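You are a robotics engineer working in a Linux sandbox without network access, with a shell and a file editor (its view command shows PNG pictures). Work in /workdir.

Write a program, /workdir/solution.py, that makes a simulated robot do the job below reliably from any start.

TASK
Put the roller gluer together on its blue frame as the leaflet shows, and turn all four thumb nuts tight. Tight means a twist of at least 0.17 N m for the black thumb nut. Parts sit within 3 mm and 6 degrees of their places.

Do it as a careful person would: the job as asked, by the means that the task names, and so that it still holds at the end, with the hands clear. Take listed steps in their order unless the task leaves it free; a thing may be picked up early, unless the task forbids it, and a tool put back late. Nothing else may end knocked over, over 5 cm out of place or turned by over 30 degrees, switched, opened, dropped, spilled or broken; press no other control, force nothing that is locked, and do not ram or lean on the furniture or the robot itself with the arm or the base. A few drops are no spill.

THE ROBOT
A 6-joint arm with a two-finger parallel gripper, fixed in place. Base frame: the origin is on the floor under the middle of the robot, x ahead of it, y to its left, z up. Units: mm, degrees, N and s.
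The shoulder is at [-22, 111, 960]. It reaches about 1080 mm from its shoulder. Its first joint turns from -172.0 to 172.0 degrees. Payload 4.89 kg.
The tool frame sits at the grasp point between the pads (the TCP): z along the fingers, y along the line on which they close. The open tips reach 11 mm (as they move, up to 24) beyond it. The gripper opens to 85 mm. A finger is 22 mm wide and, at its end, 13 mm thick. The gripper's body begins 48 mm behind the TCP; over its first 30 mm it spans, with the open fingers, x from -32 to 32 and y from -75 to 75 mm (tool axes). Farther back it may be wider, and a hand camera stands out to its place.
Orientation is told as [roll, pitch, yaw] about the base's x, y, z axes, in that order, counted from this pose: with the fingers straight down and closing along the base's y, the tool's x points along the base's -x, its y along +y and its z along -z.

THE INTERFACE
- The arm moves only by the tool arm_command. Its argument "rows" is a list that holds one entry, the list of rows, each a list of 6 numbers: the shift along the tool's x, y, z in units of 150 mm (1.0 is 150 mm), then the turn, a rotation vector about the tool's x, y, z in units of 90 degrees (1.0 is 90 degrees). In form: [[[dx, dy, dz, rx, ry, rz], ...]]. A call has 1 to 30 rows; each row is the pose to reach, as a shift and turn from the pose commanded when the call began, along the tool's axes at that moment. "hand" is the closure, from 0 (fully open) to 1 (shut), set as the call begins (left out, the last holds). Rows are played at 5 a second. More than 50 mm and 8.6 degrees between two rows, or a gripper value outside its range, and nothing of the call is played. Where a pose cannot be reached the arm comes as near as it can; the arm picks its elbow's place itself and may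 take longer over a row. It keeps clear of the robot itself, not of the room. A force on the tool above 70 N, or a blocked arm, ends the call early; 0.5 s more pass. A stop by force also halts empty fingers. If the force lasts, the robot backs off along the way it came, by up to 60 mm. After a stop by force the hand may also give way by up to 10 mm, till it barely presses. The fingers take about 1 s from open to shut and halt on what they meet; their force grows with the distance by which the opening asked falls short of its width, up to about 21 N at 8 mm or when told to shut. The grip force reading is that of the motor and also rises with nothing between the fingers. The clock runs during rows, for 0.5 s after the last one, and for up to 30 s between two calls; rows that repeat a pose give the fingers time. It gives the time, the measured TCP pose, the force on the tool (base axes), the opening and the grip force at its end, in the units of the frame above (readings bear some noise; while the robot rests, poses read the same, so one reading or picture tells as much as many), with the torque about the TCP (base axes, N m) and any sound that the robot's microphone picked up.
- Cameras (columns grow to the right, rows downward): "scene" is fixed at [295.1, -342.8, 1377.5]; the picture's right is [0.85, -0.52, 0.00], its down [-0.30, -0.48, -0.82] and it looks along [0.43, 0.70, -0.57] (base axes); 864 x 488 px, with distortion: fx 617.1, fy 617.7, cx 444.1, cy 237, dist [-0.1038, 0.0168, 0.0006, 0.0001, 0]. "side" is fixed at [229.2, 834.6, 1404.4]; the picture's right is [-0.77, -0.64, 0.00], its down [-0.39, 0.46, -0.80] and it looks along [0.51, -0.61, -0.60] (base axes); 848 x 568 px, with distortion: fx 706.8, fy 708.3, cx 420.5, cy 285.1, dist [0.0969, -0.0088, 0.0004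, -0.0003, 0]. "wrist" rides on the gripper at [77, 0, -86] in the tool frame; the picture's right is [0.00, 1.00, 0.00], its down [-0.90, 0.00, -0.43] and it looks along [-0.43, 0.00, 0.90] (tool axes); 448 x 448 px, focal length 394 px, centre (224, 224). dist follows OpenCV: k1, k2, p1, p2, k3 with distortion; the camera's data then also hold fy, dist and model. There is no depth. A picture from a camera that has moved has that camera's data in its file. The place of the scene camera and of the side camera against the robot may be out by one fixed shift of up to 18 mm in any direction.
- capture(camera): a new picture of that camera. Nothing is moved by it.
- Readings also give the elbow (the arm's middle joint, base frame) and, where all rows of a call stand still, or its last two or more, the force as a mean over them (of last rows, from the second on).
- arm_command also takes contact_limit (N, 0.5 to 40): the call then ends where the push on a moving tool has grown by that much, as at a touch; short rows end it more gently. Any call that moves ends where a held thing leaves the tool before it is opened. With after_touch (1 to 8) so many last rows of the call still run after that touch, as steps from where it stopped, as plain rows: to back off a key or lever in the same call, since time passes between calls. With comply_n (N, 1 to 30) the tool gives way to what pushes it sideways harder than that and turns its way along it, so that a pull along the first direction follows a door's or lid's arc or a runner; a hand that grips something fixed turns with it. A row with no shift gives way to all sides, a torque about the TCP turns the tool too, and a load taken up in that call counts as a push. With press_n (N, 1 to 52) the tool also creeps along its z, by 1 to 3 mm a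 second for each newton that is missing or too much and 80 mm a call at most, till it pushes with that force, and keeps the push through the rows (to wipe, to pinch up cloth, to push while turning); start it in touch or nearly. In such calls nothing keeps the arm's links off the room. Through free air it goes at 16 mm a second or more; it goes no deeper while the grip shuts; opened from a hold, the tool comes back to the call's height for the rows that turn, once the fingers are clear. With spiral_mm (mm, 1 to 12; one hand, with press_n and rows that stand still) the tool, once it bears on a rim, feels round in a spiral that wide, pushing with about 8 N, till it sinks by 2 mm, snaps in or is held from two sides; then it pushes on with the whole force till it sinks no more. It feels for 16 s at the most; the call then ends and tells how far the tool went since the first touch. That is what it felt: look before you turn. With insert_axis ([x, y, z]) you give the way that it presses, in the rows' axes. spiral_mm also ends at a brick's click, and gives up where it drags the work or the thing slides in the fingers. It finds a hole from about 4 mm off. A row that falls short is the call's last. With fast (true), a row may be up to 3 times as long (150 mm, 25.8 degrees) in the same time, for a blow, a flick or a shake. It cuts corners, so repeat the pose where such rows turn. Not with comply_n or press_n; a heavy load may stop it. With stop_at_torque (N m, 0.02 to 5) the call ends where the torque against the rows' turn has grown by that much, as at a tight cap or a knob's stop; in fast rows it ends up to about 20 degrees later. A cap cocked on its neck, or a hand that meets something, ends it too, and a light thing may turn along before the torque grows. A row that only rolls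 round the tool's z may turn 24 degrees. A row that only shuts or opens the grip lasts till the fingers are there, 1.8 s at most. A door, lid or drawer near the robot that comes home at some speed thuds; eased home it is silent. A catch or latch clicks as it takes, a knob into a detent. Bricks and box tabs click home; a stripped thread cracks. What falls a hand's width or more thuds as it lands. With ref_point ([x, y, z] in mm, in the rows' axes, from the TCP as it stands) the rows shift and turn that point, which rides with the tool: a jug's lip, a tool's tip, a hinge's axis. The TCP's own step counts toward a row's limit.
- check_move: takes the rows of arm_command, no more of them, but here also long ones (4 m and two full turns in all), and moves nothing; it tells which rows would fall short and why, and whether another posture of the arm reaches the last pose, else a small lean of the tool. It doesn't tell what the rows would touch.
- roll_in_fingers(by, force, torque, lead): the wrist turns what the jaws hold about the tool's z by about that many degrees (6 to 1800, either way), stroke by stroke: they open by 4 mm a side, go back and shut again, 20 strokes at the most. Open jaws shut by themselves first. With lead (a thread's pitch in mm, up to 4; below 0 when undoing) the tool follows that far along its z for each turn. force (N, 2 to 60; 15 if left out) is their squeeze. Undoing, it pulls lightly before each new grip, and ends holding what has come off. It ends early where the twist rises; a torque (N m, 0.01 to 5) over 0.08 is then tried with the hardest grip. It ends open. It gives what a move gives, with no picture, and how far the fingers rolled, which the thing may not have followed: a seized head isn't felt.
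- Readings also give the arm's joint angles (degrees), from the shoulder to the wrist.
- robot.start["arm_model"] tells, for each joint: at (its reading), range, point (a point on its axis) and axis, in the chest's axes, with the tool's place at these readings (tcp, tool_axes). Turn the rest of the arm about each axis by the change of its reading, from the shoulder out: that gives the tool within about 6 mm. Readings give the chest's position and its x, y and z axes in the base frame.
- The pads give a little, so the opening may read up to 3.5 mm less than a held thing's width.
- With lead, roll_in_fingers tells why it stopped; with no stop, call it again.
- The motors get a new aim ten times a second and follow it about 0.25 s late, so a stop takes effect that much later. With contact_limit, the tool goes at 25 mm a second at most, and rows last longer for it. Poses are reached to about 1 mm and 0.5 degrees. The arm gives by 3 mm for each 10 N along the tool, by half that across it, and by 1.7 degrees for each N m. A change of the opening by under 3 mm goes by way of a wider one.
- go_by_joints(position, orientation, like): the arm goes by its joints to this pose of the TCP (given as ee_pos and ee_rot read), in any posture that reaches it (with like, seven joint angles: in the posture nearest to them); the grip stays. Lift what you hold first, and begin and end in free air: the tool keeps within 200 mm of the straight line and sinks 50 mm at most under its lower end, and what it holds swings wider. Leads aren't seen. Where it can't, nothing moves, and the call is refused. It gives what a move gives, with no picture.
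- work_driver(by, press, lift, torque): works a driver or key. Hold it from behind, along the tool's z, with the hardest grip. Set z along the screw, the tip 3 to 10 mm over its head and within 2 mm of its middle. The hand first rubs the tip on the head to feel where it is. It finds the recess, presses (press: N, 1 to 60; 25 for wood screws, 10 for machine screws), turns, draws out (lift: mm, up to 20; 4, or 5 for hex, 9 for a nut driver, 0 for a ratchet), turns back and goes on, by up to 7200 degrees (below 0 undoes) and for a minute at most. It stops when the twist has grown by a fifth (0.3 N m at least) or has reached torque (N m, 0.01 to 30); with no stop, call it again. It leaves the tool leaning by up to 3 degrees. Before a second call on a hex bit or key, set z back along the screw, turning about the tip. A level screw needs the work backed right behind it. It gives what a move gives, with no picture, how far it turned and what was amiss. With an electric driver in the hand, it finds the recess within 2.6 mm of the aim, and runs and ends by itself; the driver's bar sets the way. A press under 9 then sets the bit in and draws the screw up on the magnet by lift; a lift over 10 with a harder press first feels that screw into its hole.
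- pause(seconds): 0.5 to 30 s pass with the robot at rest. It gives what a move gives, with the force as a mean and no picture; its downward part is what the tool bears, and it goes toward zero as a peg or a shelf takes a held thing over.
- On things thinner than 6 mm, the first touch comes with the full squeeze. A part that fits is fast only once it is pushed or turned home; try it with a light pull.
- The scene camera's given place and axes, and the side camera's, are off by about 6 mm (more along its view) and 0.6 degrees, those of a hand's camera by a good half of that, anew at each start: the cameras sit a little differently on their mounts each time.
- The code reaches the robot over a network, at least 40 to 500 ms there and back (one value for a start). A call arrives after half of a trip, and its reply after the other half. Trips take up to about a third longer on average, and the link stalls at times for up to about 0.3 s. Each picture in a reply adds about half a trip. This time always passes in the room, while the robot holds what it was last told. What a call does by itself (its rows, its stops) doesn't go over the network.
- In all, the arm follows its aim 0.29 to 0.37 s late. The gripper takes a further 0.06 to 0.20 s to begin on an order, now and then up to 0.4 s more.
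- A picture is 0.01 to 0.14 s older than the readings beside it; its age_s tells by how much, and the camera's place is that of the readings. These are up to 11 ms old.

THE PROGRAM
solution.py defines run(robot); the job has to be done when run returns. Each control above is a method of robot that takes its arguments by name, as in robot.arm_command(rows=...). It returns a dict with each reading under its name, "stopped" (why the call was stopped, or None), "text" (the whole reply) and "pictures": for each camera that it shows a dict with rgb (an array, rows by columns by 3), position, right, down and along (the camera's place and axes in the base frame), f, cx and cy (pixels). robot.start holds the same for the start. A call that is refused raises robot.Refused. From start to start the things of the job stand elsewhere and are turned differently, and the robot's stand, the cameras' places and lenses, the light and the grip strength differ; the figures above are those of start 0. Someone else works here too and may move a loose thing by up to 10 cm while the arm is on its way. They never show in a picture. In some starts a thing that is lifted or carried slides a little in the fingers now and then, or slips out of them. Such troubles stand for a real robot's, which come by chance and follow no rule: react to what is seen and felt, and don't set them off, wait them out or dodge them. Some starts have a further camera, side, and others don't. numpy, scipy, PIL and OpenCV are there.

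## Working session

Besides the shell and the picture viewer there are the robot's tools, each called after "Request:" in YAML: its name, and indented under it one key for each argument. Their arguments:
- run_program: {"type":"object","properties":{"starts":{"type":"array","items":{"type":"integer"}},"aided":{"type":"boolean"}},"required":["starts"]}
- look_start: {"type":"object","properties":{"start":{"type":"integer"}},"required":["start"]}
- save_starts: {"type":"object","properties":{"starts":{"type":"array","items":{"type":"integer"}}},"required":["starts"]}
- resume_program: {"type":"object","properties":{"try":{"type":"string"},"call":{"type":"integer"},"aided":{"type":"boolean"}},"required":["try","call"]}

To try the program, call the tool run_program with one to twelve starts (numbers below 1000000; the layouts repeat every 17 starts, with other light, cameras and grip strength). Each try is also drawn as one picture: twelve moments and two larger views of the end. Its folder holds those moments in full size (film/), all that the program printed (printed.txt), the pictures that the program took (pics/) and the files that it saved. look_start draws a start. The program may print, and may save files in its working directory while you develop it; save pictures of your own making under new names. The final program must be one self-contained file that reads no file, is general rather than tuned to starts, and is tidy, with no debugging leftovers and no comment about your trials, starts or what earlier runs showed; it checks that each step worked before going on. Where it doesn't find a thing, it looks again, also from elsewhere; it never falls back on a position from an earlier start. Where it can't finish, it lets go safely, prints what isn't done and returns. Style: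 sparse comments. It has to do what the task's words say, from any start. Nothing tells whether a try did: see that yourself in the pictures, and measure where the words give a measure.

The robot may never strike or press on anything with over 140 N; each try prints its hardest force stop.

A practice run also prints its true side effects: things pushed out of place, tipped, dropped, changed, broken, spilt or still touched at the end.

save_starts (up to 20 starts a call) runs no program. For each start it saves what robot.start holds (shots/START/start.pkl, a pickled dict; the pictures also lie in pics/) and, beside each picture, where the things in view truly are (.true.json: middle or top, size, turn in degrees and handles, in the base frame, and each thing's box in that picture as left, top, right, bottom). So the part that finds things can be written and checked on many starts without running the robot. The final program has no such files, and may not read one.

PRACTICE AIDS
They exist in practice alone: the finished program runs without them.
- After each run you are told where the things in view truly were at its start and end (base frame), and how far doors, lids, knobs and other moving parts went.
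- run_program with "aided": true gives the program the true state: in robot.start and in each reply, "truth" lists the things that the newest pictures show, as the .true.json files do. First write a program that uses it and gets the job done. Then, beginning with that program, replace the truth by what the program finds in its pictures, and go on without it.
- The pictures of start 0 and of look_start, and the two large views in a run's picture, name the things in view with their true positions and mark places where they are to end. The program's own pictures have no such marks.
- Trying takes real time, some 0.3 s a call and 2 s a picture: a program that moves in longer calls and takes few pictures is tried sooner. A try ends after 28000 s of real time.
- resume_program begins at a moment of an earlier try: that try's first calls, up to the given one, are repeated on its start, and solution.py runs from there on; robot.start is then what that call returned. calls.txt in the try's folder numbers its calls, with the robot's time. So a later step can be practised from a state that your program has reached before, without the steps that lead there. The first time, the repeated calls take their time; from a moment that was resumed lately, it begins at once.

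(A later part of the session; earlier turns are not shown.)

```bash
cd /workdir && cat src/d_vision.py
```

```text
# ---------------------------------------------------------------- seeing

GIVEN_MOUNT = pose((76.8, 0, -86.13), turn((-19.98, -19.98, 88.39), 1))
BENCH_GREEN = np.array([100.0, 121.0, 96.0])
# Each paint's weight, its mean redness, yellowness and brightness, and the lower triangle of its scatter.
PALETTE = [
    ("bench", 11.27, (-5.5, 3.8, 59.3), (0.5, 0.0, 0.5, -0.2, 0.0, 0.8)),
    ("bench", 0.73, (-5.0, 3.7, 55.2), (1.1, 0.1, 0.8, 0.0, -0.1, 1.7)),
    ("blue", 0.98, (-5.2, -7.9, 52.9), (2.3, 2.0, 1.7, -0.3, -0.1, 2.4)),
    ("blue", 3.02, (-4.4, -7.3, 58.4), (2.4, 2.7, 1.5, 1.1, 0.3, 2.6)),
    ("wood", 2.32, (10.8, 15.5, 60.7), (1.7, 1.1, 1.4, -0.4, 0.1, 2.0)),
    ("wood", 0.68, (9.6, 15.6, 54.3), (3.1, 2.2, 1.5, 0.7, 0.1, 2.0)),
    ("pale", 0.02, (-1.5, 3.3, 56.2), (2.0, 0.1, 1.7, 0.5, 0.0, 1.7)),
    ("pale", 0.72, (1.1, 3.9, 60.0), (1.6, 1.3, 1.6, 0.2, -0.2, 2.7)),
    ("pale", 0.47, (1.3, 4.0, 64.9), (1.4, 1.2, 1.9, -0.1, 0.2, 1.5)),
    ("pale", 0.28, (-0.8, -0.2, 65.9), (1.5, 1.3, 1.9, 0.6, 0.0, 1.3)),
    ("black", 0.2, (1.0, 2.9, 48.7), (2.0, 1.4, 2.0, 0.1, 0.5, 2.0)),
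    ("black", 0.8, (1.6, 2.6, 55.2), (1.2, 0.5, 1.2, 1.0, 0.4, 3.0)),
    ("brass", 0.6, (10.8, 27.5, 58.0), (2.5, 2.0, 2.1, -1.2, 0.3, 2.7)),
    ("brass", 0.24, (4.5, 21.6, 52.5), (3.0, 1.1, 4.3, 0.8, -0.3, 1.8)),
    ("brass", 0.16, (0.7, 8.7, 64.5), (2.6, 5.8, 5.0, -0.7, -0.3, 1.7)),
    ("yellow", 0.28, (8.9, 32.0, 57.3), (2.3, 1.5, 2.9, -1.0, 1.1, 2.5)),
    ("yellow", 0.72, (4.9, 27.1, 63.4), (3.1, 3.7, 2.8, -0.5, 0.0, 1.1)),
    ("orange", 1.0, (22.7, 24.6, 58.0), (5.1, 5.3, 3.0, -0.9, 0.1, 3.4)),
    ("red", 1.0, (33.7, 19.3, 57.3), (6.7, 3.4, 1.1, -0.3, -1.1, 3.7)),
    ("green", 1.0, (-18.5, 10.6, 57.0), (2.6, -0.7, 1.1, 0.2, 0.1, 2.3)),
    ("purple", 1.0, (10.4, -10.0, 59.9), (1.8, -1.3, 1.5, -0.1, 1.0, 2.4)),
]
PAINTS = list(dict.fromkeys(paint for paint, *_ in PALETTE))


def sample(image, uv, how=cv2.INTER_LINEAR):
    flat_uv = uv.reshape(len(uv), -1, 2).astype(np.float32)
    found = cv2.remap(image, flat_uv[..., 0], flat_uv[..., 1], how, borderMode=cv2.BORDER_REPLICATE)
    return found.reshape(uv.shape[:-1] + image.shape[2:])


def balanced(rgb):
    """The picture with its colours scaled so that the bench, where it does not shine, has its usual green."""
    for _ in range(3):
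        pixels = rgb[::3, ::3].reshape(-1, 3)
        r, g, b = np.log(pixels + 2).T
        greenish = (g - r > 0.04) & (g - b > 0.02) & (g - r < 0.45)
        if greenish.sum() > 100:
            rgb = rgb * (BENCH_GREEN / np.median(pixels[greenish & (g - r >= np.median((g - r)[greenish]))], 0))
    return rgb.astype(np.float32)


def features(rgb):
    r, g, b = np.moveaxis(np.clip(rgb, 0, 255), -1, 0)
    total = r + g + b + 60
    return np.array([100 * (r - g) / total, 100 * ((r + g) / 2 - b) / total, 10 * np.log(total)])


def sheen(colour):
    """How the bench's colour strays from the usual one across the picture, as a smooth surface."""
    small = colour[:, 4::8, 4::8] - features(BENCH_GREEN)[:, None, None]
    v, u = np.meshgrid(*(np.linspace(-1, 1, n) for n in small.shape[1:]), indexing="ij")
    terms = np.array([(u ** i * v ** j).ravel() for i in range(5) for j in range(5 - i)]).T
    stray = small.reshape(3, -1).T
    fit = np.zeros_like(stray)
    for scale in (1.5, 1.2, 1.0, 0.8, 0.8):
        weight = np.exp(-(((stray - fit) / (scale, 0.8 * scale, 1.5 * scale)) ** 2).sum(1) / 2)[:, None]
        normal = terms.T @ (weight * terms) + 3 * np.eye(terms.shape[1])
        fit = terms @ np.linalg.solve(normal, terms.T @ (weight * stray))
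    fit = np.clip(fit, (-2, -2, -3), (3.6, 2, 3)).T.reshape(small.shape).astype(np.float32)
    return np.array([cv2.resize(plane, colour.shape[:0:-1]) for plane in fit])


class View:
    """A picture and its camera. A hand camera's view follows later changes to its mount."""

    def __init__(self, picture, origin, mount=None, width=85.0):
        self.f = np.array([picture["f"], picture.get("fy", picture["f"])])
        self.centre = np.array([picture["cx"], picture["cy"]]) - 0.5
        rgb = picture["rgb"]
        if "dist" in picture:
            K = np.array([[self.f[0], 0, self.centre[0]], [0, self.f[1], self.centre[1]], [0, 0, 1]])
            rgb = cv2.undistort(rgb, K, np.array(picture["dist"], float))
        self.rgb = balanced(cv2.GaussianBlur(rgb.astype(np.float32), (0, 0), 0.6))
        self.size = np.array(rgb.shape[1::-1])
        axes = np.column_stack([picture[k] for k in ("right", "down", "along")])
        self.tool = origin @ pose(picture["position"], Rotation.from_matrix(axes).as_matrix()) @ inv(GIVEN_MOUNT)
        self.mount = GIVEN_MOUNT if mount is None else mount
        self.fingers = None if mount is None else hand_shape(round(width), False)

    @property
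    def T(self):
        return self.tool @ self.mount

    @property
    def eye(self):
        return self.T[:3, 3]

    def likeness(self):
        """For each paint and pixel, from 0 to 1, how well the paint could explain the pixel."""
        colour = features(self.rgb)
        colour, matt = colour.reshape(3, -1), (colour - sheen(colour)).reshape(3, -1)
        density = np.zeros((len(PAINTS), colour.shape[1]), np.float32)
        for paint, weight, mean, lower in PALETTE:
            L = np.zeros((3, 3), np.float32)
            L[np.tril_indices(3)] = lower
            z = np.linalg.inv(L) @ ((matt if paint == "bench" else colour) - np.float32(mean)[:, None])
            density[PAINTS.index(paint)] += weight * (1 + (z * z).sum(0) / 6) ** -4.5 / L.diagonal().prod()
        return (density / (0.8 * density + 0.2 * density.sum(0) + 1e-6)).reshape(-1, *self.rgb.shape[:2])

    def project(self, p):
        q = apply(inv(self.T), p)
        return q[..., :2] / np.maximum(q[..., 2:], 1) * self.f + self.centre

    def rays(self, uv):
        d = np.concatenate([(uv - self.centre) / self.f, np.ones_like(uv[..., :1])], -1) @ self.T[:3, :3].T
        return d / np.linalg.norm(d, axis=-1, keepdims=True)

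    def at_height(self, uv, z):
        d = self.rays(np.asarray(uv, float))
        return self.eye + d * (z - self.eye[2]) / np.minimum(d[..., 2:], -0.05)

    def shows(self, p, others=(), border=3):
        uv = self.project(p)
        shown = ((uv > border) & (uv < self.size - 1 - border)).all(1)
        if not shown.any():
            return shown
        eye, middle = self.eye, p[shown].mean(0)
        way, spread = unit(middle - eye), np.linalg.norm(p[shown] - middle, axis=1).max()
        for thing in [Thing(self.fingers, self.tool), *others] if self.fingers else others:
            to = thing.T[:3, 3] - eye
            if to @ to - (to @ way) ** 2 < (thing.shape.radius + spread) ** 2 and shown.any():
                shown[shown] = ~thing.hides(eye, p[shown])
        return shown

    def nearest_edges(self, uv, n, reach):
        """For each pixel, the way along n to the likeliest edge within reach, and that edge's contrast."""
        step = 0.25 if reach < 3 else 0.5
        half = round(0.75 / step + 0.1)
        s = np.arange(-reach - 1, reach + 1.01, step)
        line, along = uv[:, None] + s[:, None] * n[:, None], (n[:, ::-1] * [1, -1])[:, None]
        profile = sum(sample(self.rgb, line + k * along, cv2.INTER_CUBIC) for k in (-1, 0, 1)) / 3
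        g, s = np.linalg.norm(profile[:, 2 * half:] - profile[:, :-2 * half], axis=2), s[half:-half]
        a, b, c = g[:, :-2], g[:, 1:-1], g[:, 2:]
        peaks = b * (b >= a) * (b >= c)
        i, j = np.arange(len(g)), (np.minimum(peaks, 40) ** 0.5 * np.exp(-(s[1:-1] / reach) ** 2)).argmax(1)
        a, b, c = a[i, j], b[i, j], c[i, j]
        return s[j + 1] + step * np.clip(0.5 * (a - c) / np.minimum(a - 2 * b + c, -1e-6), -1, 1), peaks[i, j]


class Edges:
    """How far a shape's edges lie from those in a view, and how that changes with its pose and the camera's."""

    def __init__(self, view, shape, T, reach, others=()):
        p, t, _ = shape.seen_edges(apply(inv(T), view.eye))
        p, t = apply(T, p), t @ T[:3, :3].T
        uv = view.project(p)
        along = view.project(p + t) - uv
        length = np.linalg.norm(along, axis=1)
        keep = view.shows(p, others) & (length > 0.35 * view.f[0] / norm(T[:3, 3] - view.eye))
        p, uv, n = p[keep], uv[keep], (along[keep] / length[keep, None])[:, ::-1] * [1, -1]
        self.count = len(p)
        self.off, contrast = view.nearest_edges(uv, n, reach) if len(p) else np.zeros((2, 0))
        self.weight = np.clip(contrast / 30, 0, 1) ** 2 * (contrast > 7)
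        self.found = int(((contrast > 9) & (np.abs(self.off) < 1.2)).sum())
        q = apply(inv(view.T), p)
        g = np.column_stack([n, -(n * q[:, :2]).sum(1) / q[:, 2]]) * view.f[0] / q[:, 2:]
        outer = g @ view.T[:3, :3].T
        self.by_pose = np.column_stack([outer, np.radians(np.cross(p - T[:3, 3], outer))])
        self.by_camera = -np.column_stack([g, np.radians(np.cross(q, g))])


def solve(J, off, weight, scale, prior, drift):
    """A robust least-squares step; prior is the information that pulls the earlier drift back."""
    step = np.zeros(J.shape[1])
    for _ in range(5):
        w = weight / (1 + ((off - J @ step) / scale) ** 2)
        step = np.linalg.solve(J.T @ (J * w[:, None]) + prior, J.T @ (w * off) - prior @ drift)
    return step


def leeway(shift, swing, axes=np.eye(3)):
    """How far a pose may be out, along and about the given axes."""
    return np.kron(np.eye(2), axes) * np.r_[np.broadcast_to(shift, 3), np.broadcast_to(swing, 3)]


def refine(shape, T, views, spread, others=(), reaches=(4, 3, 2, 1.5)):
    """Fits a pose to edges; also returns how many edge points were found and how many looked for."""
    prior, drift = np.linalg.inv(spread @ spread.T + 1e-4 * np.eye(6)), np.zeros(6)
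    for reach in reaches:
        seen = [Edges(view, shape, T, reach, others) for view in views]
        J, off, weight = map(np.concatenate, zip(*((e.by_pose, e.off, e.weight) for e in seen)))
        step = solve(J, off, weight, max(0.4, reach / 4), prior, drift)
        T, drift = nudged(T, step), drift + step
    return T, sum(e.found for e in seen), sum(e.count for e in seen)


def calibrate(mount, F, views, reaches):
    """Corrects the camera's mount from views of the frame; returns the frame's pose and the share of edges found."""
    prior = np.diag(np.array([9, 9, 9, 0.01, 0.01, 9, 5, 5, 5, 1, 1, 1]) ** -2.0)
    for reach in reaches:
        seen = [Edges(view, FRAME, F, reach) for view in views]
        J, K, off, weight = map(np.concatenate, zip(*((e.by_pose, e.by_camera, e.off, e.weight) for e in seen)))
        step = solve(np.hstack([J, K]), off, weight, max(0.4, reach / 4), prior, np.zeros(12))
        F = nudged(F, step[:6])
        mount[:] = mount @ pose(step[6:9], turn(step[9:], 1))
    return F, sum(e.found for e in seen) / max(sum(e.count for e in seen), 1)


class Stencil:
    """The points of a shape that a view shows, with a halo round them, to score nearby poses by colour."""

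    def __init__(self, view, shape, T, others=(), cells=26):
        self.view, eye = view, apply(inv(T), view.eye)

        def rays(uv):
            return view.rays(uv) @ T[:3, :3]

        box = np.clip(view.project(apply(T, shape.corners)), -100, view.size + 100)
        pitch = max(1.0, math.sqrt(np.prod(np.ptp(box, axis=0))) / cells)
        axes = [np.arange(a - pitch, b + pitch + 1, pitch) for a, b in zip(box.min(0), box.max(0))]
        grid = np.stack(np.meshgrid(*axes), -1)
        depth, solid = shape.cast(eye, rays(grid))
        away, nearest = ndimage.distance_transform_edt(~np.isfinite(depth), return_indices=True)
        body, rim = np.nonzero(np.isfinite(depth)), tuple(nearest[:, away == 1])
        # The halo lies a few pixels beyond the outline, which is found by stepping outward from the rim's cells.
        steps = np.arange(0.5, pitch + 6)
        outward = grid[rim][:, None] + steps[:, None] * (grid[away == 1] - grid[rim])[:, None] / pitch
        clear = np.cumsum(~np.isfinite(shape.cast(eye, rays(outward))[0]), 1)
        i, j = np.nonzero(np.isin(clear, (3, 5)) & (np.diff(clear, prepend=0) > 0) & np.isfinite(depth[rim])[:, None])
        uv = np.concatenate([grid[body], outward[i, j]])
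        depth, solid = (np.concatenate([found[body], found[rim][i]]) for found in (depth, solid))
        points, inside = eye + rays(uv) * depth[:, None], np.arange(len(uv)) < len(body[0])
        shown = view.shows(apply(T, points), others, border=1)
        self.share = (shown & inside).sum() / max(inside.sum(), 1)
        self.points, self.inside = points[shown], inside[shown]
        self.paints = np.array([PAINTS.index(s.paint) for s in shape.solids])[solid[shown]]
        self.weights = np.where(self.inside, 1 / max(self.inside.sum(), 1), -1 / max((~self.inside).sum(), 1))

    def values(self, poses, paints):
        view, M = self.view, (inv(self.view.T) @ poses).astype(np.float32)
        x, y, z = (M[:, :3, :3] @ self.points.T.astype(np.float32) + M[:, :3, 3:]).transpose(1, 0, 2)
        u, v = (np.clip((w / z * float(view.f[i]) + float(view.centre[i] + 0.5)).astype(int), 0, view.size[i] - 1)
                for i, w in enumerate((x, y)))
        return view.likeness.take((paints * view.size[1] + v) * view.size[0] + u)

    def score(self, poses):
        return self.values(poses, self.paints) @ self.weights

    def ground(self, T, others):
        """For each point of the halo, whether it shows the bench or a known thing."""
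        halo = apply(T, self.points[~self.inside])
        known = ~self.view.shows(self.view.eye + 3 * (halo - self.view.eye), others, border=0)
        return known | (self.values(T[None], 0)[0, ~self.inside] > 0.3)


def scattered(T, d):
    poses = np.tile(T, (len(d), 1, 1))
    poses[:, :3, :3] = Rotation.from_rotvec(d[:, 3:], degrees=True).as_matrix() @ T[:3, :3]
    poses[:, :3, 3] += d[:, :3]
    return poses


def colour_score(stencils, poses):
    return sum(s.share * s.score(poses) for s in stencils) / max(sum(s.share for s in stencils), 0.3)


def search(shape, T, views, spread, others=(), rounds=3):
    """Fits a pose by colour, from further off than edges allow."""
    rng = np.random.default_rng(0)
    for _ in range(rounds):
        stencils = [Stencil(view, shape, T, others) for view in views]
        mean, width = np.zeros(spread.shape[1]), 1.0
        for _ in range(3):
            d = mean + width * rng.normal(size=(90, len(mean)))
            d[0] = mean
            scores = colour_score(stencils, scattered(T, d @ spread.T))
            best = d[np.argsort(-scores)[:10]]
            mean, width = best.mean(0), best.std(0) + 0.15 * width
        T, spread = nudged(T, spread @ mean), 0.5 * spread
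    return T, scores.max()


def scan(shape, view, poses, reach, others=()):
    """Slides each pose about by up to reach, and returns them with their scores, best first."""
    steps = np.linspace(-reach, reach, 9)
    d = np.array([(x, y, 0, 0, 0, 0) for x in steps for y in steps])
    found = []
    for T in poses:
        moved = scattered(T, d)
        scores = colour_score([Stencil(view, shape, T, others, cells=20)], moved)
        found.append((scores.max(), moved[scores.argmax()]))
    return sorted(found, key=lambda item: -item[0])


def calibrate_roughly(mount, F, views):
    """Shifts the camera's mount until the views agree on where the frame's colour is; returns the frame's pose."""
    fits = [search(FRAME, F, [view], leeway(8, (0, 0, 3)))[0] for view in views]
    J = np.vstack([np.hstack([np.eye(3), -view.T[:3, :3]]) for view in views] + [np.diag([0, 0, 1, 0.1, 0.1, 0.1])])
    found = np.linalg.lstsq(J, np.concatenate([T[:3, 3] for T in fits] + [np.zeros(6)]), rcond=None)[0]
    mount[:] = mount @ pose(found[3:])
    return pose(found[:3], fits[0][:3, :3])


def blobs(view, paint, radius, height):
    """Places at this height where the view shows a patch of the paint of about this radius, each with its contrast."""
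    small = [cv2.resize(view.likeness[PAINTS.index(p)], None, fx=0.25, fy=0.25, interpolation=cv2.INTER_AREA)
             for p in (paint, "bench", "blue", "wood")]
    r = 0.25 * radius * view.f[0] / norm(view.at_height(view.centre, height) - view.eye)
    response = cv2.GaussianBlur(small[0], (0, 0), 0.6 * r) - cv2.GaussianBlur(small[0], (0, 0), 1.5 * r)
    response *= 0.2 + cv2.GaussianBlur(np.minimum(sum(small[1:]), 1), (0, 0), 1.5 * r)
    v, u = np.nonzero((response == ndimage.maximum_filter(response, 2 * round(r / 2) + 3)) & (response > 0.06))
    return list(zip(response[v, u], view.at_height(np.column_stack([u, v]) * 4 + 1.5, height)))
```

```bash
cd /workdir && cat src/f_plan.py; cat t41.py t42.py dev.py hook.py
```

```text
# ---------------------------------------------------------------- planning

# A grasp is the tool's pose in the part's axes: G as it comes, H once the jaws have pulled the part square.
Grasp = collections.namedtuple("Grasp", "cost G H width span")
Plan = collections.namedtuple("Plan", "cost G H width opening direct")
Seat = collections.namedtuple("Seat", "cost place above")
REGRASP, RELEASE, TALLEST_PART = 40, 4, 42
GRIP_DEPTHS, GRIP_OFFSETS = (3, 5, 6.5, 8, 9.5, 11, 14, 18, 24), (0, -4, 4, -8, 8, -14, 14, -22, 22, -32, 32)
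ARM_RADIUS = 54
UNDERSIDE = np.array([(x, y, -math.sqrt(ARM_RADIUS ** 2 - x * x - y * y))
                      for x in range(-48, 49, 8) for y in range(-48, 49, 8) if math.hypot(x, y) < ARM_RADIUS - 3])


def tilt(T):
    return np.degrees(np.arccos(np.clip(-T[..., 2, 2], -1, 1)))


def raised(T, by):
    return shifted(T, by * Z)


def square_grasps(middle, closing, width, half, pitch):
    """Grasps on one pair of faces, each with the patch that it touches; a broad hold near the middle is cheapest."""
    patch = np.stack(np.meshgrid(*(np.linspace(-h, h, 1 + int(2 * h)) for h in half)), -1).reshape(-1, 3)
    for degrees in range(0, 360, pitch):
        z = turn(closing, degrees) @ (-Z if closing is not Z else X)
        x = cross(closing, z)
        across, along = patch @ x, patch @ z
        for depth, aside in itertools.product(GRIP_DEPTHS, GRIP_OFFSETS):
            tip = along.min() + depth
            touch = (np.abs(across - aside) < 9.5) & (along < tip - 0.9)
            if not touch.any() or tip > along.max() + 14:
                continue
            bite, breadth = tip - along[touch].min(), max(np.ptp(across[touch]), np.ptp(along[touch]))
            cost = 0.4 * abs(aside) + 0.1 * abs(depth - 12) + max(np.abs(across[touch] - aside).min() - 4, 0) ** 2
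            cost += 0.2 * max(11 - bite, 0) ** 2 + 0.4 * max(9 - breadth, 0) ** 2
            G = pose(middle + aside * x + (tip - tip_reach(width)) * z, np.column_stack([x, closing, z]))
            if breadth > 3:
                yield Grasp(cost, G, G, width, width), patch[touch] + middle, degrees


def skewed(grasp, touched):
    """Ways to come at a grasp askew, for what is too far off to be taken squarely."""
    cost, H, _, width, _ = grasp
    hub = touched.mean(0)
    if width < 6:
        hub[2] = touched[:, 2].max()
        outward = H[:3, 1] * np.sign(H[:3, 1] @ hub)
        for a in (20, 25, 30, 35):
            R = turn(cross(Z, outward), a)
            G = shifted(pose(R=R) @ shifted(H, -hub), hub + 9 * R @ outward)
            yield Grasp(cost + 15 + a / 2, G, raised(H, -9 * math.tan(math.radians(a))), width, 21)
    elif width < 50 and -0.75 < H[2, 2] < -0.45:
        for a in (-30, -15, 15, 30):
            G = shifted(flat(0, 0, 0, a) @ shifted(H, -hub), hub)
            yield Grasp(cost + 15 + abs(a), G, H, width, width + 0.6 * abs(a))


@functools.lru_cache(None)
def grasps(kind):
    """All grasps on a kind of part, as columns."""
    found, flip = [], flat(0, 0, 0, 180)
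    spins = [np.eye(4)] if kind.spin is None else [pose(R=turn(kind.spin, a)) for a in range(-90, 90, 15)]
    for rank, (middle, closing, width, half) in enumerate(kind.grips):
        pitch = 360 if closing is kind.spin else 10 if kind.spin is X or width < 6 else 5
        for grasp, touched, degrees in square_grasps(middle, closing, width, half, pitch):
            options, skewable = ([grasp], degrees % 15 == 0) if width >= 6 else ([], grasp.G[2, 2] < -0.8)
            if skewable and kind.spin is None and np.ptp(touched, axis=0).max() > 9:
                options += skewed(grasp, touched)
            found += [g._replace(cost=g.cost + 6 * min(rank, 2), G=S @ g.G @ F, H=S @ g.H @ F)
                      for g in options for S in spins for F in (np.eye(4), flip)]
    return Grasp(*(np.array(column) for column in zip(*found)))


@functools.lru_cache(None)
def equals(kind):
    """The turns that leave the part looking the same."""
    spins = [np.eye(3)] if kind.spin is None else [turn(kind.spin, a) for a in range(0, 360, 15)]
    return np.array([pose(R=S @ R) for R in kind.same for S in spins])


def hand_corners(T, width):
    """The outer corners of the pads, the camera and the links, for one pose of the tool or for many."""
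    x, y, z, p = np.moveaxis(T[..., :3, :], -1, 0)
    width = np.asarray(width)[..., None]
    corners = [(11 * i, j * (width / 2 + 7), tip_reach(width)) for i in (-1, 1) for j in (-1, 1)]
    corners += [(96, 0, -81), (-53, 0, -84), (0, 75, -62), (0, -75, -62)]
    return np.array([p + a * x + b * y + c * z for a, b, c in corners])


def stances(kind, G, width):
    """The ways to stand a part on the bench, and what each costs if it is held so; upright is cheapest."""
    turns = np.array([rest @ half @ S[:3, :3] for rest in kind.rests for S in equals(kind)
                      for half in (np.eye(3), turn(Z, 180))[:1 + (abs(rest[2, 2]) < 0.9)]])
    up = turns[:, 2].T
    wrong = np.array([min(angle(R[2], S[2, :3]) for S in equals(kind)) for R in turns])
    lean = np.degrees(np.arccos(np.clip(-G[..., :3, 2] @ up, -1, 1)))
    drop = np.maximum((kind.shape.skin @ up).min(0) - (hand_corners(G, width) @ up).min(0) + 1, 0)
    return turns, np.where(lean < 63, wrong + 0.3 * lean + 30 * np.abs(G[..., :3, 1] @ up) + drop ** 2, np.inf)


@functools.lru_cache(None)
def prospects(kind):
    """For each grasp, the tool's least lean over the part's place, and the cost of standing it on the bench instead."""
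    _, _, G, width, _ = grasps(kind)
    batches = np.array_split(np.arange(len(G)), len(G) // 1000 + 1)
    lean = [tilt(equals(kind)[::1 if kind.spin is not Z else 24, None] @ G[i]).min(0) for i in batches]
    return np.concatenate(lean), np.concatenate([stances(kind, G[i], width[i])[1].min(1) for i in batches])


def steepest(kind):
    return 8 if kind is NUT else 32


class Space:
    """Room for the arm among these things. Plans keep a margin that a hold, once taken, may use up."""

    def __init__(self, arm, bench, things, lenient=False):
        self.arm, self.bench, self.give, self.heights = arm, bench, 2.2 * lenient, bench.heights(things)
        self.snug, self.easy = grown(self.heights, 1 if lenient else 2), grown(self.heights, 6)

    def room(self):
        """For each coarse cell, how far the free bench reaches round it."""
        return COARSE * ndimage.distance_transform_edt(self.bench.bare & (self.easy[::COARSE, ::COARSE] == 0))

    def overlap(self, grid, T, points):
        p = apply(T, points)
        return (lookup(grid, p) - p[:, 2]).max()

    def arm_overlap(self, T):
        p = self.arm.bones(T)[:, None] + UNDERSIDE
        return (lookup(self.easy, p) - p[..., 2]).max()

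    def cost(self, T, width, opening):
        """What it costs to hold something this wide at T and to open that far there; inf where there is no room."""
        hand = hand_shape(round(opening)).skin + (0, 0, tip_reach(width) - tip_reach(opening))
        if not self.arm.reaches(T) or self.overlap(self.snug, T, hand) > self.give - 1.2:
            return np.inf
        arm_overlap = self.arm_overlap(T)
        if arm_overlap > 2 * self.give:
            return np.inf
        tight = 4 * (self.overlap(self.easy, T, hand) > -1.2) + max(arm_overlap + 15, 0)
        return tight + max(30 - self.arm.slack(T), 0) / 4 + (self.arm.roll(T) / 110) ** 2

    def seat(self, step, G, width):
        """How best to put in a part that is held so: the part's pose, and how far above that it has to be let go."""
        places = step.goal @ equals(step.kind)
        best, opening = None, min(width + RELEASE, 85)
        for lean, place in sorted(zip(tilt(places @ G), places), key=lambda item: item[0]):
            if lean > steepest(step.kind) + self.give or best and best.cost < 0.6 * lean:
                break
            T = place @ G
            above = max(self.overlap(self.snug, T, hand_shape(round(opening)).skin) + 2, 0) if step.slide else 0
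            if above <= step.slide + self.give and self.arm.slack(raised(T, step.entry + HOVER)) > 3:
                cost = 0.6 * lean + 0.2 * above + self.cost(raised(T, above), width, opening)
                if cost < (best.cost if best else np.inf):
                    best = Seat(cost, place, above)
        return best

    def pick(self, thing, step=None, site=None):
        """The best way to take hold of a thing, for this step at this site, or else just to move it."""
        kind = thing.kind
        flaws, G, H, widths, spans = grasps(kind)
        lean, stand = prospects(kind)
        tools = thing.T @ G
        costs = flaws + 0.25 * tilt(tools) + 20 * np.abs(tools[:, 2, 1])
        for T in thing.shunned:
            alike = (np.abs(tools[:, :3, 1] @ T[:3, 1]) > 0.95) & (tools[:, :3, 2] @ T[:3, 2] > 0.97)
            costs = costs + 20 * alike * np.exp(-(((tools - T)[:, :3, 3] / (25, 25, 6)) ** 2).sum(1))
        aside = stand + REGRASP * bool(step)
        direct = (lean < steepest(kind)) & bool(step)
        least = costs + np.where(direct, np.minimum(0.6 * lean + 2 * flaws, aside), aside)
        corners = hand_corners(tools, spans)
        free = (tilt(tools) < 63) & np.isfinite(least) & (lookup(self.snug, corners) < corners[..., 2] - 1).all(0)
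        best = None
        for i in sorted(np.flatnonzero(free), key=least.item):
            bound = best.cost - 1 if best else np.inf
            if least[i] >= bound:
                break
            openings = np.minimum(spans[i] + np.array([13, 7]), 85)
            room, opening = min((self.cost(tools[i], spans[i], w) + 3 * k, w) for k, w in enumerate(openings))
            if least[i] + room < bound:
                seat = direct[i] and site.seat(step, H[i], widths[i])
                cost = costs[i] + room + min(seat.cost + 2 * flaws[i] if seat else np.inf, aside[i])
                if cost < bound:
                    best = Plan(cost, G[i], H[i], widths[i], opening, cost < costs[i] + room + aside[i])
        return best

    def drag(self, thing):
        """The shut hand's pose with a fingertip behind a part, or else on it, and the stroke that draws it out."""
        hand, body, middle = hand_shape(1).skin, apply(thing.T, thing.shape.skin), thing.T[:3, 3]
        top, room, options = body[body[:, 2] > body[:, 2].max() - 1], self.room(), []
        for bearing, length in itertools.product(range(0, 360, 15), (40, 20)):
            way = turn(Z, bearing) @ X
            path = body + np.arange(5, length + 6, 5)[:, None, None] * way
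            if (lookup(self.heights, path) > path[..., 2] + 1.5).mean(1).max() > 0.03:
                continue
            then = self.pick(Thing(thing.shape, shifted(thing.T, length * way), thing.kind))
            clear = min(lookup(room, middle + length * way, COARSE), 35)
            gain = 0.3 * clear + 0.2 * length - 0.5 * (min(then.cost, 60) if then else 80)
            rear = top[np.linalg.norm((top - middle + 30 * way)[:, :2], axis=1).argmin()]
            for aside, lean, roll in itertools.product((0, 20, -20, 45, -45, 90, -90), (10, 25, 40, 52), range(8)):
                R = turn(Z, bearing + aside) @ turn(Y, lean) @ turn(Z, 45 * roll) @ DOWN
                points = hand @ R.T
                tip = points[points[:, 2] < points[:, 2].min() + 0.5].mean(0)
                cost = 0.1 * abs(lean - 25) + 0.1 * abs(aside) + 2 * (roll % 2) - gain
                options += [(cost, pose(rear - tip - 3 * way - 2 * Z, R), length * way),
                            (cost + 20, pose(rear - tip + 2.5 * way, R), length * way)]
        for _, T, stroke in sorted(options, key=lambda option: option[0]):
            if all(self.cost(shifted(T, t * stroke - Z), 1, 1) < 15 for t in np.linspace(0, 1, 9)):
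                return T, stroke
        return None

    def route(self, A, B, points):
        """The way from A to B as three stretches: straight up, across over what stands between, and straight down."""
        roomy = np.maximum(grown(self.easy, 6), TALLEST_PART)
        across = [A] + self.arm.line(A, B, 12)
        z = [T[2, 3] + max(self.overlap(roomy, T, points) + 10, self.arm_overlap(T), 0) for T in across]
        z = ndimage.maximum_filter1d(z, 3, mode="nearest") if len(z) > 3 else np.full(len(z), max(z))
        z = np.minimum(np.maximum.accumulate(z), np.maximum.accumulate(z[::-1])[::-1])
        across = [raised(T, height - T[2, 3]) for T, height in zip(across, z)]
        stretches = self.arm.line(A, across[0], 10), across, self.arm.line(across[-1], B, 10)
        return [[self.arm.within_reach(T) for T in stretch] for stretch in stretches]
from t12 import *
from PIL import Image
ims=[]
for f in sys.argv[1:]:
    v,th,d=load_view(f); ims.append(draw(v,[t for t in th[1:] if not t.fitted],K=1.25 if len(sys.argv)>3 else 1.5))
Image.fromarray(np.hstack(ims)).save('m_a.png')
# all sightings tried in identify, for a part near P in a saved view
from t12 import *
run=sys.argv[1]; job=world(run,9999); B=job.bench; k=KN[sys.argv[2]]; P=np.array(eval(sys.argv[3]),float)
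v,th,d=load_view(f'runs/{run}/{sys.argv[4]}.pkl')
gone=min((t for t in th if t.kind is k and not t.fitted),key=lambda t:norm(t.T[:3,3]-P),default=None) if len(sys.argv)>5 else None
th=[t for t in th if t is not gone]; B.things=th
_S=Sighting.__init__
def S(s,kind,T,*a,**kw):
    _S(s,kind,T,*a,**kw); print(f'      {s.colour:.2f} {s.edges:.2f} {s.ground:.2f} m{s.merit:.2f} ev{s.evidence}',s.T[:3,3].round(1),s.T[2,:3].round(2),'yaw',round(yaw_of(s.T[:3,0])),possible(kind,s.T,th))
Sighting.__init__=S
bl=sorted(blobs(v,k.paint,k.radius,k.resting(np.eye(3),0,0)[2,3]),key=lambda b:norm(b[1]-P))
for c,p in bl[:2]:
    if norm(p-P)>60: continue
    print('blob',c,p); g=B.guesses(k,p,v,th,True)
    for s,T in g[:14]: print('  ',round(s,2),T[:3,3].round(),T[2,:3].round(2),round(yaw_of(T[:3,0])))
    s=B.identify(k,g,[v],True); print('  ->',s.T[:3,3],s.T[2,:3])
# dev helpers: `from dev import *` gives the whole program plus drawing tools
import build, ld, pickle, time, json, glob
from tools import sheet
open('/tmp/_sol.py','w').write(build.source())
exec(compile(build.source(),'/tmp/_sol.py','exec'))
np.set_printoptions(suppress=True,precision=2,linewidth=200)
def draw(view,things,K=2,col=(255,0,255),im=None,crop=None):
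    if im is None: im=cv2.resize(np.clip(view.rgb,0,255).astype('u1'),None,fx=K,fy=K,interpolation=cv2.INTER_CUBIC)
    for th in things:
        p=apply(th.T,th.shape.seen_edges(apply(inv(th.T),view.eye))[0])
        p=p[apply(inv(view.T),p)[:,2]>5]
        for u in (view.project(p)+.5)*K-.5:
            if abs(u).max()<5000: cv2.circle(im,(int(round(u[0])),int(round(u[1]))),1 if K>2 else 0,col,-1)
    if crop is not None:
        c=((view.project(crop[0])+.5)*K).astype(int); h=int(crop[1]*K); im=np.pad(im,((h,h),(h,h),(0,0))); c=np.clip(c,0,im.shape[0]-2*h); im=im[c[1]:c[1]+2*h,c[0]:c[0]+2*h]
    return im
KN={k.name:k for k in KINDS}
def load_view(path):
    d=pickle.load(open(path,'rb')); v=View.__new__(View)
    v.rgb=balanced(d['rgb'].astype('f4')); v.f=np.array([394.2,394.2]); v.centre=np.array([223.5,223.5]); v.size=np.array([448,448])
    v.tool,v.mount,v.fingers=d['tool'],d['mount'],hand_shape(round(d['width']),False)
    th=[Thing(FRAME if i==0 else KN[n].shape if n else CRADLE,T,KN.get(n)) for i,(n,T,f) in enumerate(d['things'])]
    for t,(n,T,f) in zip(th,d['things']): t.fitted=f
    return v,th,d
# development hook: logging, overlays, state for resume
import pickle, os, time
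from PIL import Image
np.set_printoptions(suppress=True, precision=2, linewidth=200)
RESUME = None; LIMIT = [3600]
LOG = open('log.txt', 'w')
TRUTH = [None]; CALLS = [0]; T0 = time.time(); NV = [0]
def log(*a):
    print(f'[{CALLS[0]} {time.time()-T0:.0f}s]', *a, file=LOG, flush=True)
class Spy:
    def __init__(s, r): s._r = r; s.start = r.start; s.Refused = r.Refused
    def __getattr__(s, k):
        f = getattr(s._r, k)
        def g(**kw):
            CALLS[0] += 1
            if time.time() - T0 > LIMIT[0]: LIMIT[0] = 1e9; raise Unfinished('DEV TIME LIMIT')
            r = f(**kw)
            if r.get('truth'): TRUTH[0] = r['truth']
            if k not in ('capture', 'pause') and (r.get('stopped') and 'as was asked' not in r['stopped'] or k != 'arm_command' or 'spiral_mm' in kw or 'reach' in r['text'] or 'sound' in r['text'].lower() or 'heard' in r['text'].lower()):
                log('  ', k, {a: b for a, b in kw.items() if a != 'rows'}, '->', ' | '.join(l for l in r['text'].split('\n') if not l.startswith(('clock','ee_','joint','elbow','chest','contact_f','ft_','grip_w','grasp_f')))[:500])
            return r
        return g
def brief(v):
    if isinstance(v, Thing): return f'<{v.kind.name} {v.T[:3,3].round(1)}>'
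    if isinstance(v, Step): return f'<step {v.kind.name} {v.goal[:3,3]}>'
    if isinstance(v, Plan): return f'<plan c{v.cost:.0f} w{v.width:.0f}/{v.opening:.0f} G{v.G[:3,3].round(0)} t{tilt(v.G):.0f}{"" if v.direct else " ASIDE"}>'
    if isinstance(v, Seat): return f'<seat c{v.cost:.0f} up{v.above:.1f}>'
    if isinstance(v, (bool, np.bool_, int, float, str)) or v is None: return str(v)
    return '.'
def trace(cls, name):
    f = getattr(cls, name)
    def g(self, *a, **k):
        log(name, *map(brief, a))
        try: r = f(self, *a, **k)
        except Exception as e:
            log('  !!', name, type(e).__name__, e); raise
        if r is not None: log('  =', name, brief(r))
        return r
    setattr(cls, name, g)
for n in 'take close_in lay_down set_aside uncover insert lower recover start_thread tighten seek drag centre_roller second_view withdraw'.split():
    if hasattr(Job, n): trace(Job, n)
trace(Bench, 'lose')
_confirm = Bench.confirm
def confirm(self, thing, a, b):
    n = len(self.things); log('confirm', brief(thing), a.n, b.n); _confirm(self, thing, a, b)
    log('   kept' if len(self.things) == n else '   dropped', brief(self.things[-1]) + f' up{self.things[-1].T[2,:3].round(2)}' if len(self.things) == n else '')
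Bench.confirm = confirm
_look = Arm.look
def look(self):
    v = _look(self); NV[0] += 1; v.n = NV[0]; v.call = CALLS[0]
    return v
Arm.look = look
def overlay(view, shape, T, name):
    K = 2; im = cv2.resize(np.clip(view.rgb, 0, 255).astype('u1'), None, fx=K, fy=K, interpolation=cv2.INTER_CUBIC)
    p = apply(T, shape.seen_edges(apply(inv(T), view.eye))[0]); p = p[view.shows(p)]
    for u in (view.project(p) + .5) * K - .5: cv2.circle(im, (int(round(u[0])), int(round(u[1]))), 0, (255, 0, 255), -1)
    Image.fromarray(im).save(name, quality=92)
LAST = []
_S = Sighting.__init__
def S(self, *a, **k):
    _S(self, *a, **k); LAST.append(self)
Sighting.__init__ = S
def q(): return ' '.join(f'({s.colour:.2f} {s.edges:.2f} {s.ground:.2f} sh{s.share:.1f})' for s in LAST)
def dump(job): return dict(things=[(t.kind and t.kind.name, t.T, t.fitted) for t in job.bench.things], held=job.held and job.bench.things.index(job.held), hold=job.hold)
JOB = [None]
def keep(view, what, **k):
    pickle.dump(dict(rgb=view.rgb.astype('f2'), tool=view.tool, mount=view.mount, width=JOB[0].arm.width, what=what, truth=TRUTH[0], **dump(JOB[0]), **k), open(f'v{view.n:03d}_{what}.pkl', 'wb'))
_vo = Job.view_of
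def view_of(self, *a, **k):
    v = _vo(self, *a, **k); keep(v, 'seek'); log('   view', v.n, np.array(a[0]).round(), 'missing', [k.name for k in self.bench.missing()]); return v
Job.view_of = view_of
_stock = Bench.stock
def stock(self, views, tumbled=False):
    old = list(self.things); _stock(self, views, tumbled); new = [t for t in self.things if t not in old]
    if len(old) > 2 and new: log('   found', tumbled, *[brief(t) + f' up{t.T[2,:3].round(2)}' for t in new])
Bench.stock = stock
_accept = Job.accept
def accept(self, step, thing):
    T = thing.T; r = _accept(self, step, thing)
    if r or gap(T, step.goal)[0] < 30: log('ACCEPT' if r else 'REJECT', len(self.done), step.kind.name, (T - step.goal)[:3, 3])
    return r
Job.accept = accept
_follow = Bench.follow
def follow(self, thing, views, *a, **k):
    LAST.clear(); T = thing.T
    if len(views) == 1: keep(views[0], 'follow', index=self.things.index(thing))
    r = _follow(self, thing, views, *a, **k)
    log('   follow', [v.n for v in views], thing.kind.name, r, q(), 'd', (thing.T - T)[:3, 3], rotvec(thing.T[:3, :3] @ T[:3, :3].T).round(1))
    overlay(views[-1], thing.shape, thing.T, f'o{views[-1].n:03d}.jpg')
    return r
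Bench.follow = follow
_held = Job.sight_held
def held(self, view):
    LAST.clear(); H = self.hold; keep(view, 'held'); r = _held(self, view)
    F, a, b = refine(FRAME, np.eye(4), [view], leeway((1, 1, .1), .05), self.bench.things[1:])
    log('   held', view.n, r, q(), 'd', (self.hold - H)[:3, 3], rotvec(self.hold[:3, :3] @ H[:3, :3].T).round(1), 'w', self.arm.width, 'frame', F[:3, 3], a, b)
    overlay(view, self.held.shape, view.tool @ self.hold, f'o{view.n:03d}.jpg')
    return r
Job.sight_held = held
_play = Arm.play
def play(self, poses, **k):
    r = _play(self, poses, **k); T = poses[-1]
    if 'contact_limit' in k or 'press_n' in k or not r: log('      play', r, 'to', T[:3, 3], 'err', (self.tool - T)[:3, 3], f'{gap(self.tool, T)[1]:.2f} f', self.force.round(1))
    return r
Arm.play = play
PROBE = False
_lower = Job.lower
def lower(self, step, place, above):
    r = _lower(self, step, place, above); arm = self.arm
    log('      at', (arm.tool @ self.hold - place)[:3, 3], 'shift', (place - step.goal)[:3, 3])
    if r and PROBE and step.kind is not NUT:
        A = arm.tool; B = raised(A, 2); out = []
        for d in ((1.5, 0, 0), (-1.5, 0, 0), (0, 1.5, 0), (0, -1.5, 0)):
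            arm.play([raised(B, 1.5), shifted(B, d), shifted(B, d)]); arm.note(self.robot.pause(seconds=.5))
            out.append(f'{(arm.tool @ self.hold - place)[:2, 3]} f{arm.force[:2].round(1)}')
        log('      probe', *out); arm.play([raised(B, 2), A, A], contact_limit=5)
    return r
Job.lower = lower
def save_state(job):
    a = job.arm
    pickle.dump(dict(dump(job), bare=job.bench.bare, covered=job.bench.covered, foreign=job.bench.foreign, done=len(job.done), grip_width=job.grip_width,
                     arm=(a.origin, a.mount, a.offsets, a.shoulder), nv=NV[0]), open(f'state{CALLS[0]:04d}.pkl', 'wb'))
def load_state(job, path):
    d = pickle.load(open(path, 'rb')); K = {k.name: k for k in KINDS}; b, a = job.bench, job.arm
    for n, T, fitted in d['things'][1:]:
        b.things.append(Thing(K[n].shape if n else CRADLE, T, K.get(n))); b.things[-1].fitted = fitted
    b.bare, b.covered, b.foreign, job.done, job.grip_width, job.hold = d['bare'], d['covered'], d['foreign'], STEPS[:d['done']], d['grip_width'], d['hold']
    job.held = b.things[d['held']] if d['held'] else None
    a.origin, a.mount, a.offsets, a.shoulder = d['arm']; NV[0] = d['nv']; CALLS[0] = int(path[-8:-4])
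for n in ('fetch', 'insert'):
    def wrap(f):
        def g(self, *a):
            save_state(self); return f(self, *a)
        return g
    setattr(Job, n, wrap(getattr(Job, n)))
_survey = Job.survey
def survey(self):
    JOB[0] = self
    if RESUME:
        load_state(self, RESUME); self.arm.note(self.robot.pause(seconds=.5)); self.arm.look(); return
    _survey(self); pickle.dump(self.robot.start.get('truth'), open('truth0.pkl', 'wb')); log('survey', len(self.bench.things), 'missing', [k.name for k in self.bench.missing()], 'mount', self.arm.mount[:3, 3], 'origin', inv(self.arm.origin)[:3, 3])
Job.survey = survey
_run = run
def run(robot):
    r = Spy(robot)
    if RESUME: r.start = dict(pickle.load(open('/workdir/shots/0/start.pkl', 'rb')), **robot.start)
    try: _run(r)
    except Exception:
        import traceback; log(traceback.format_exc()); raise
    log('END done', len(JOB[0].done)); import resource; print('done', len(JOB[0].done), 'calls', CALLS[0], f'{time.time()-T0:.0f}s', 'MB', resource.getrusage(resource.RUSAGE_SELF).ru_maxrss // 1024, 'cpu', round(time.process_time()))
_work = Job.work
def work(self):
    try: _work(self)
    except Unfinished: raise
    except Exception:
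        import traceback; log(traceback.format_exc()); raise
Job.work = work
```

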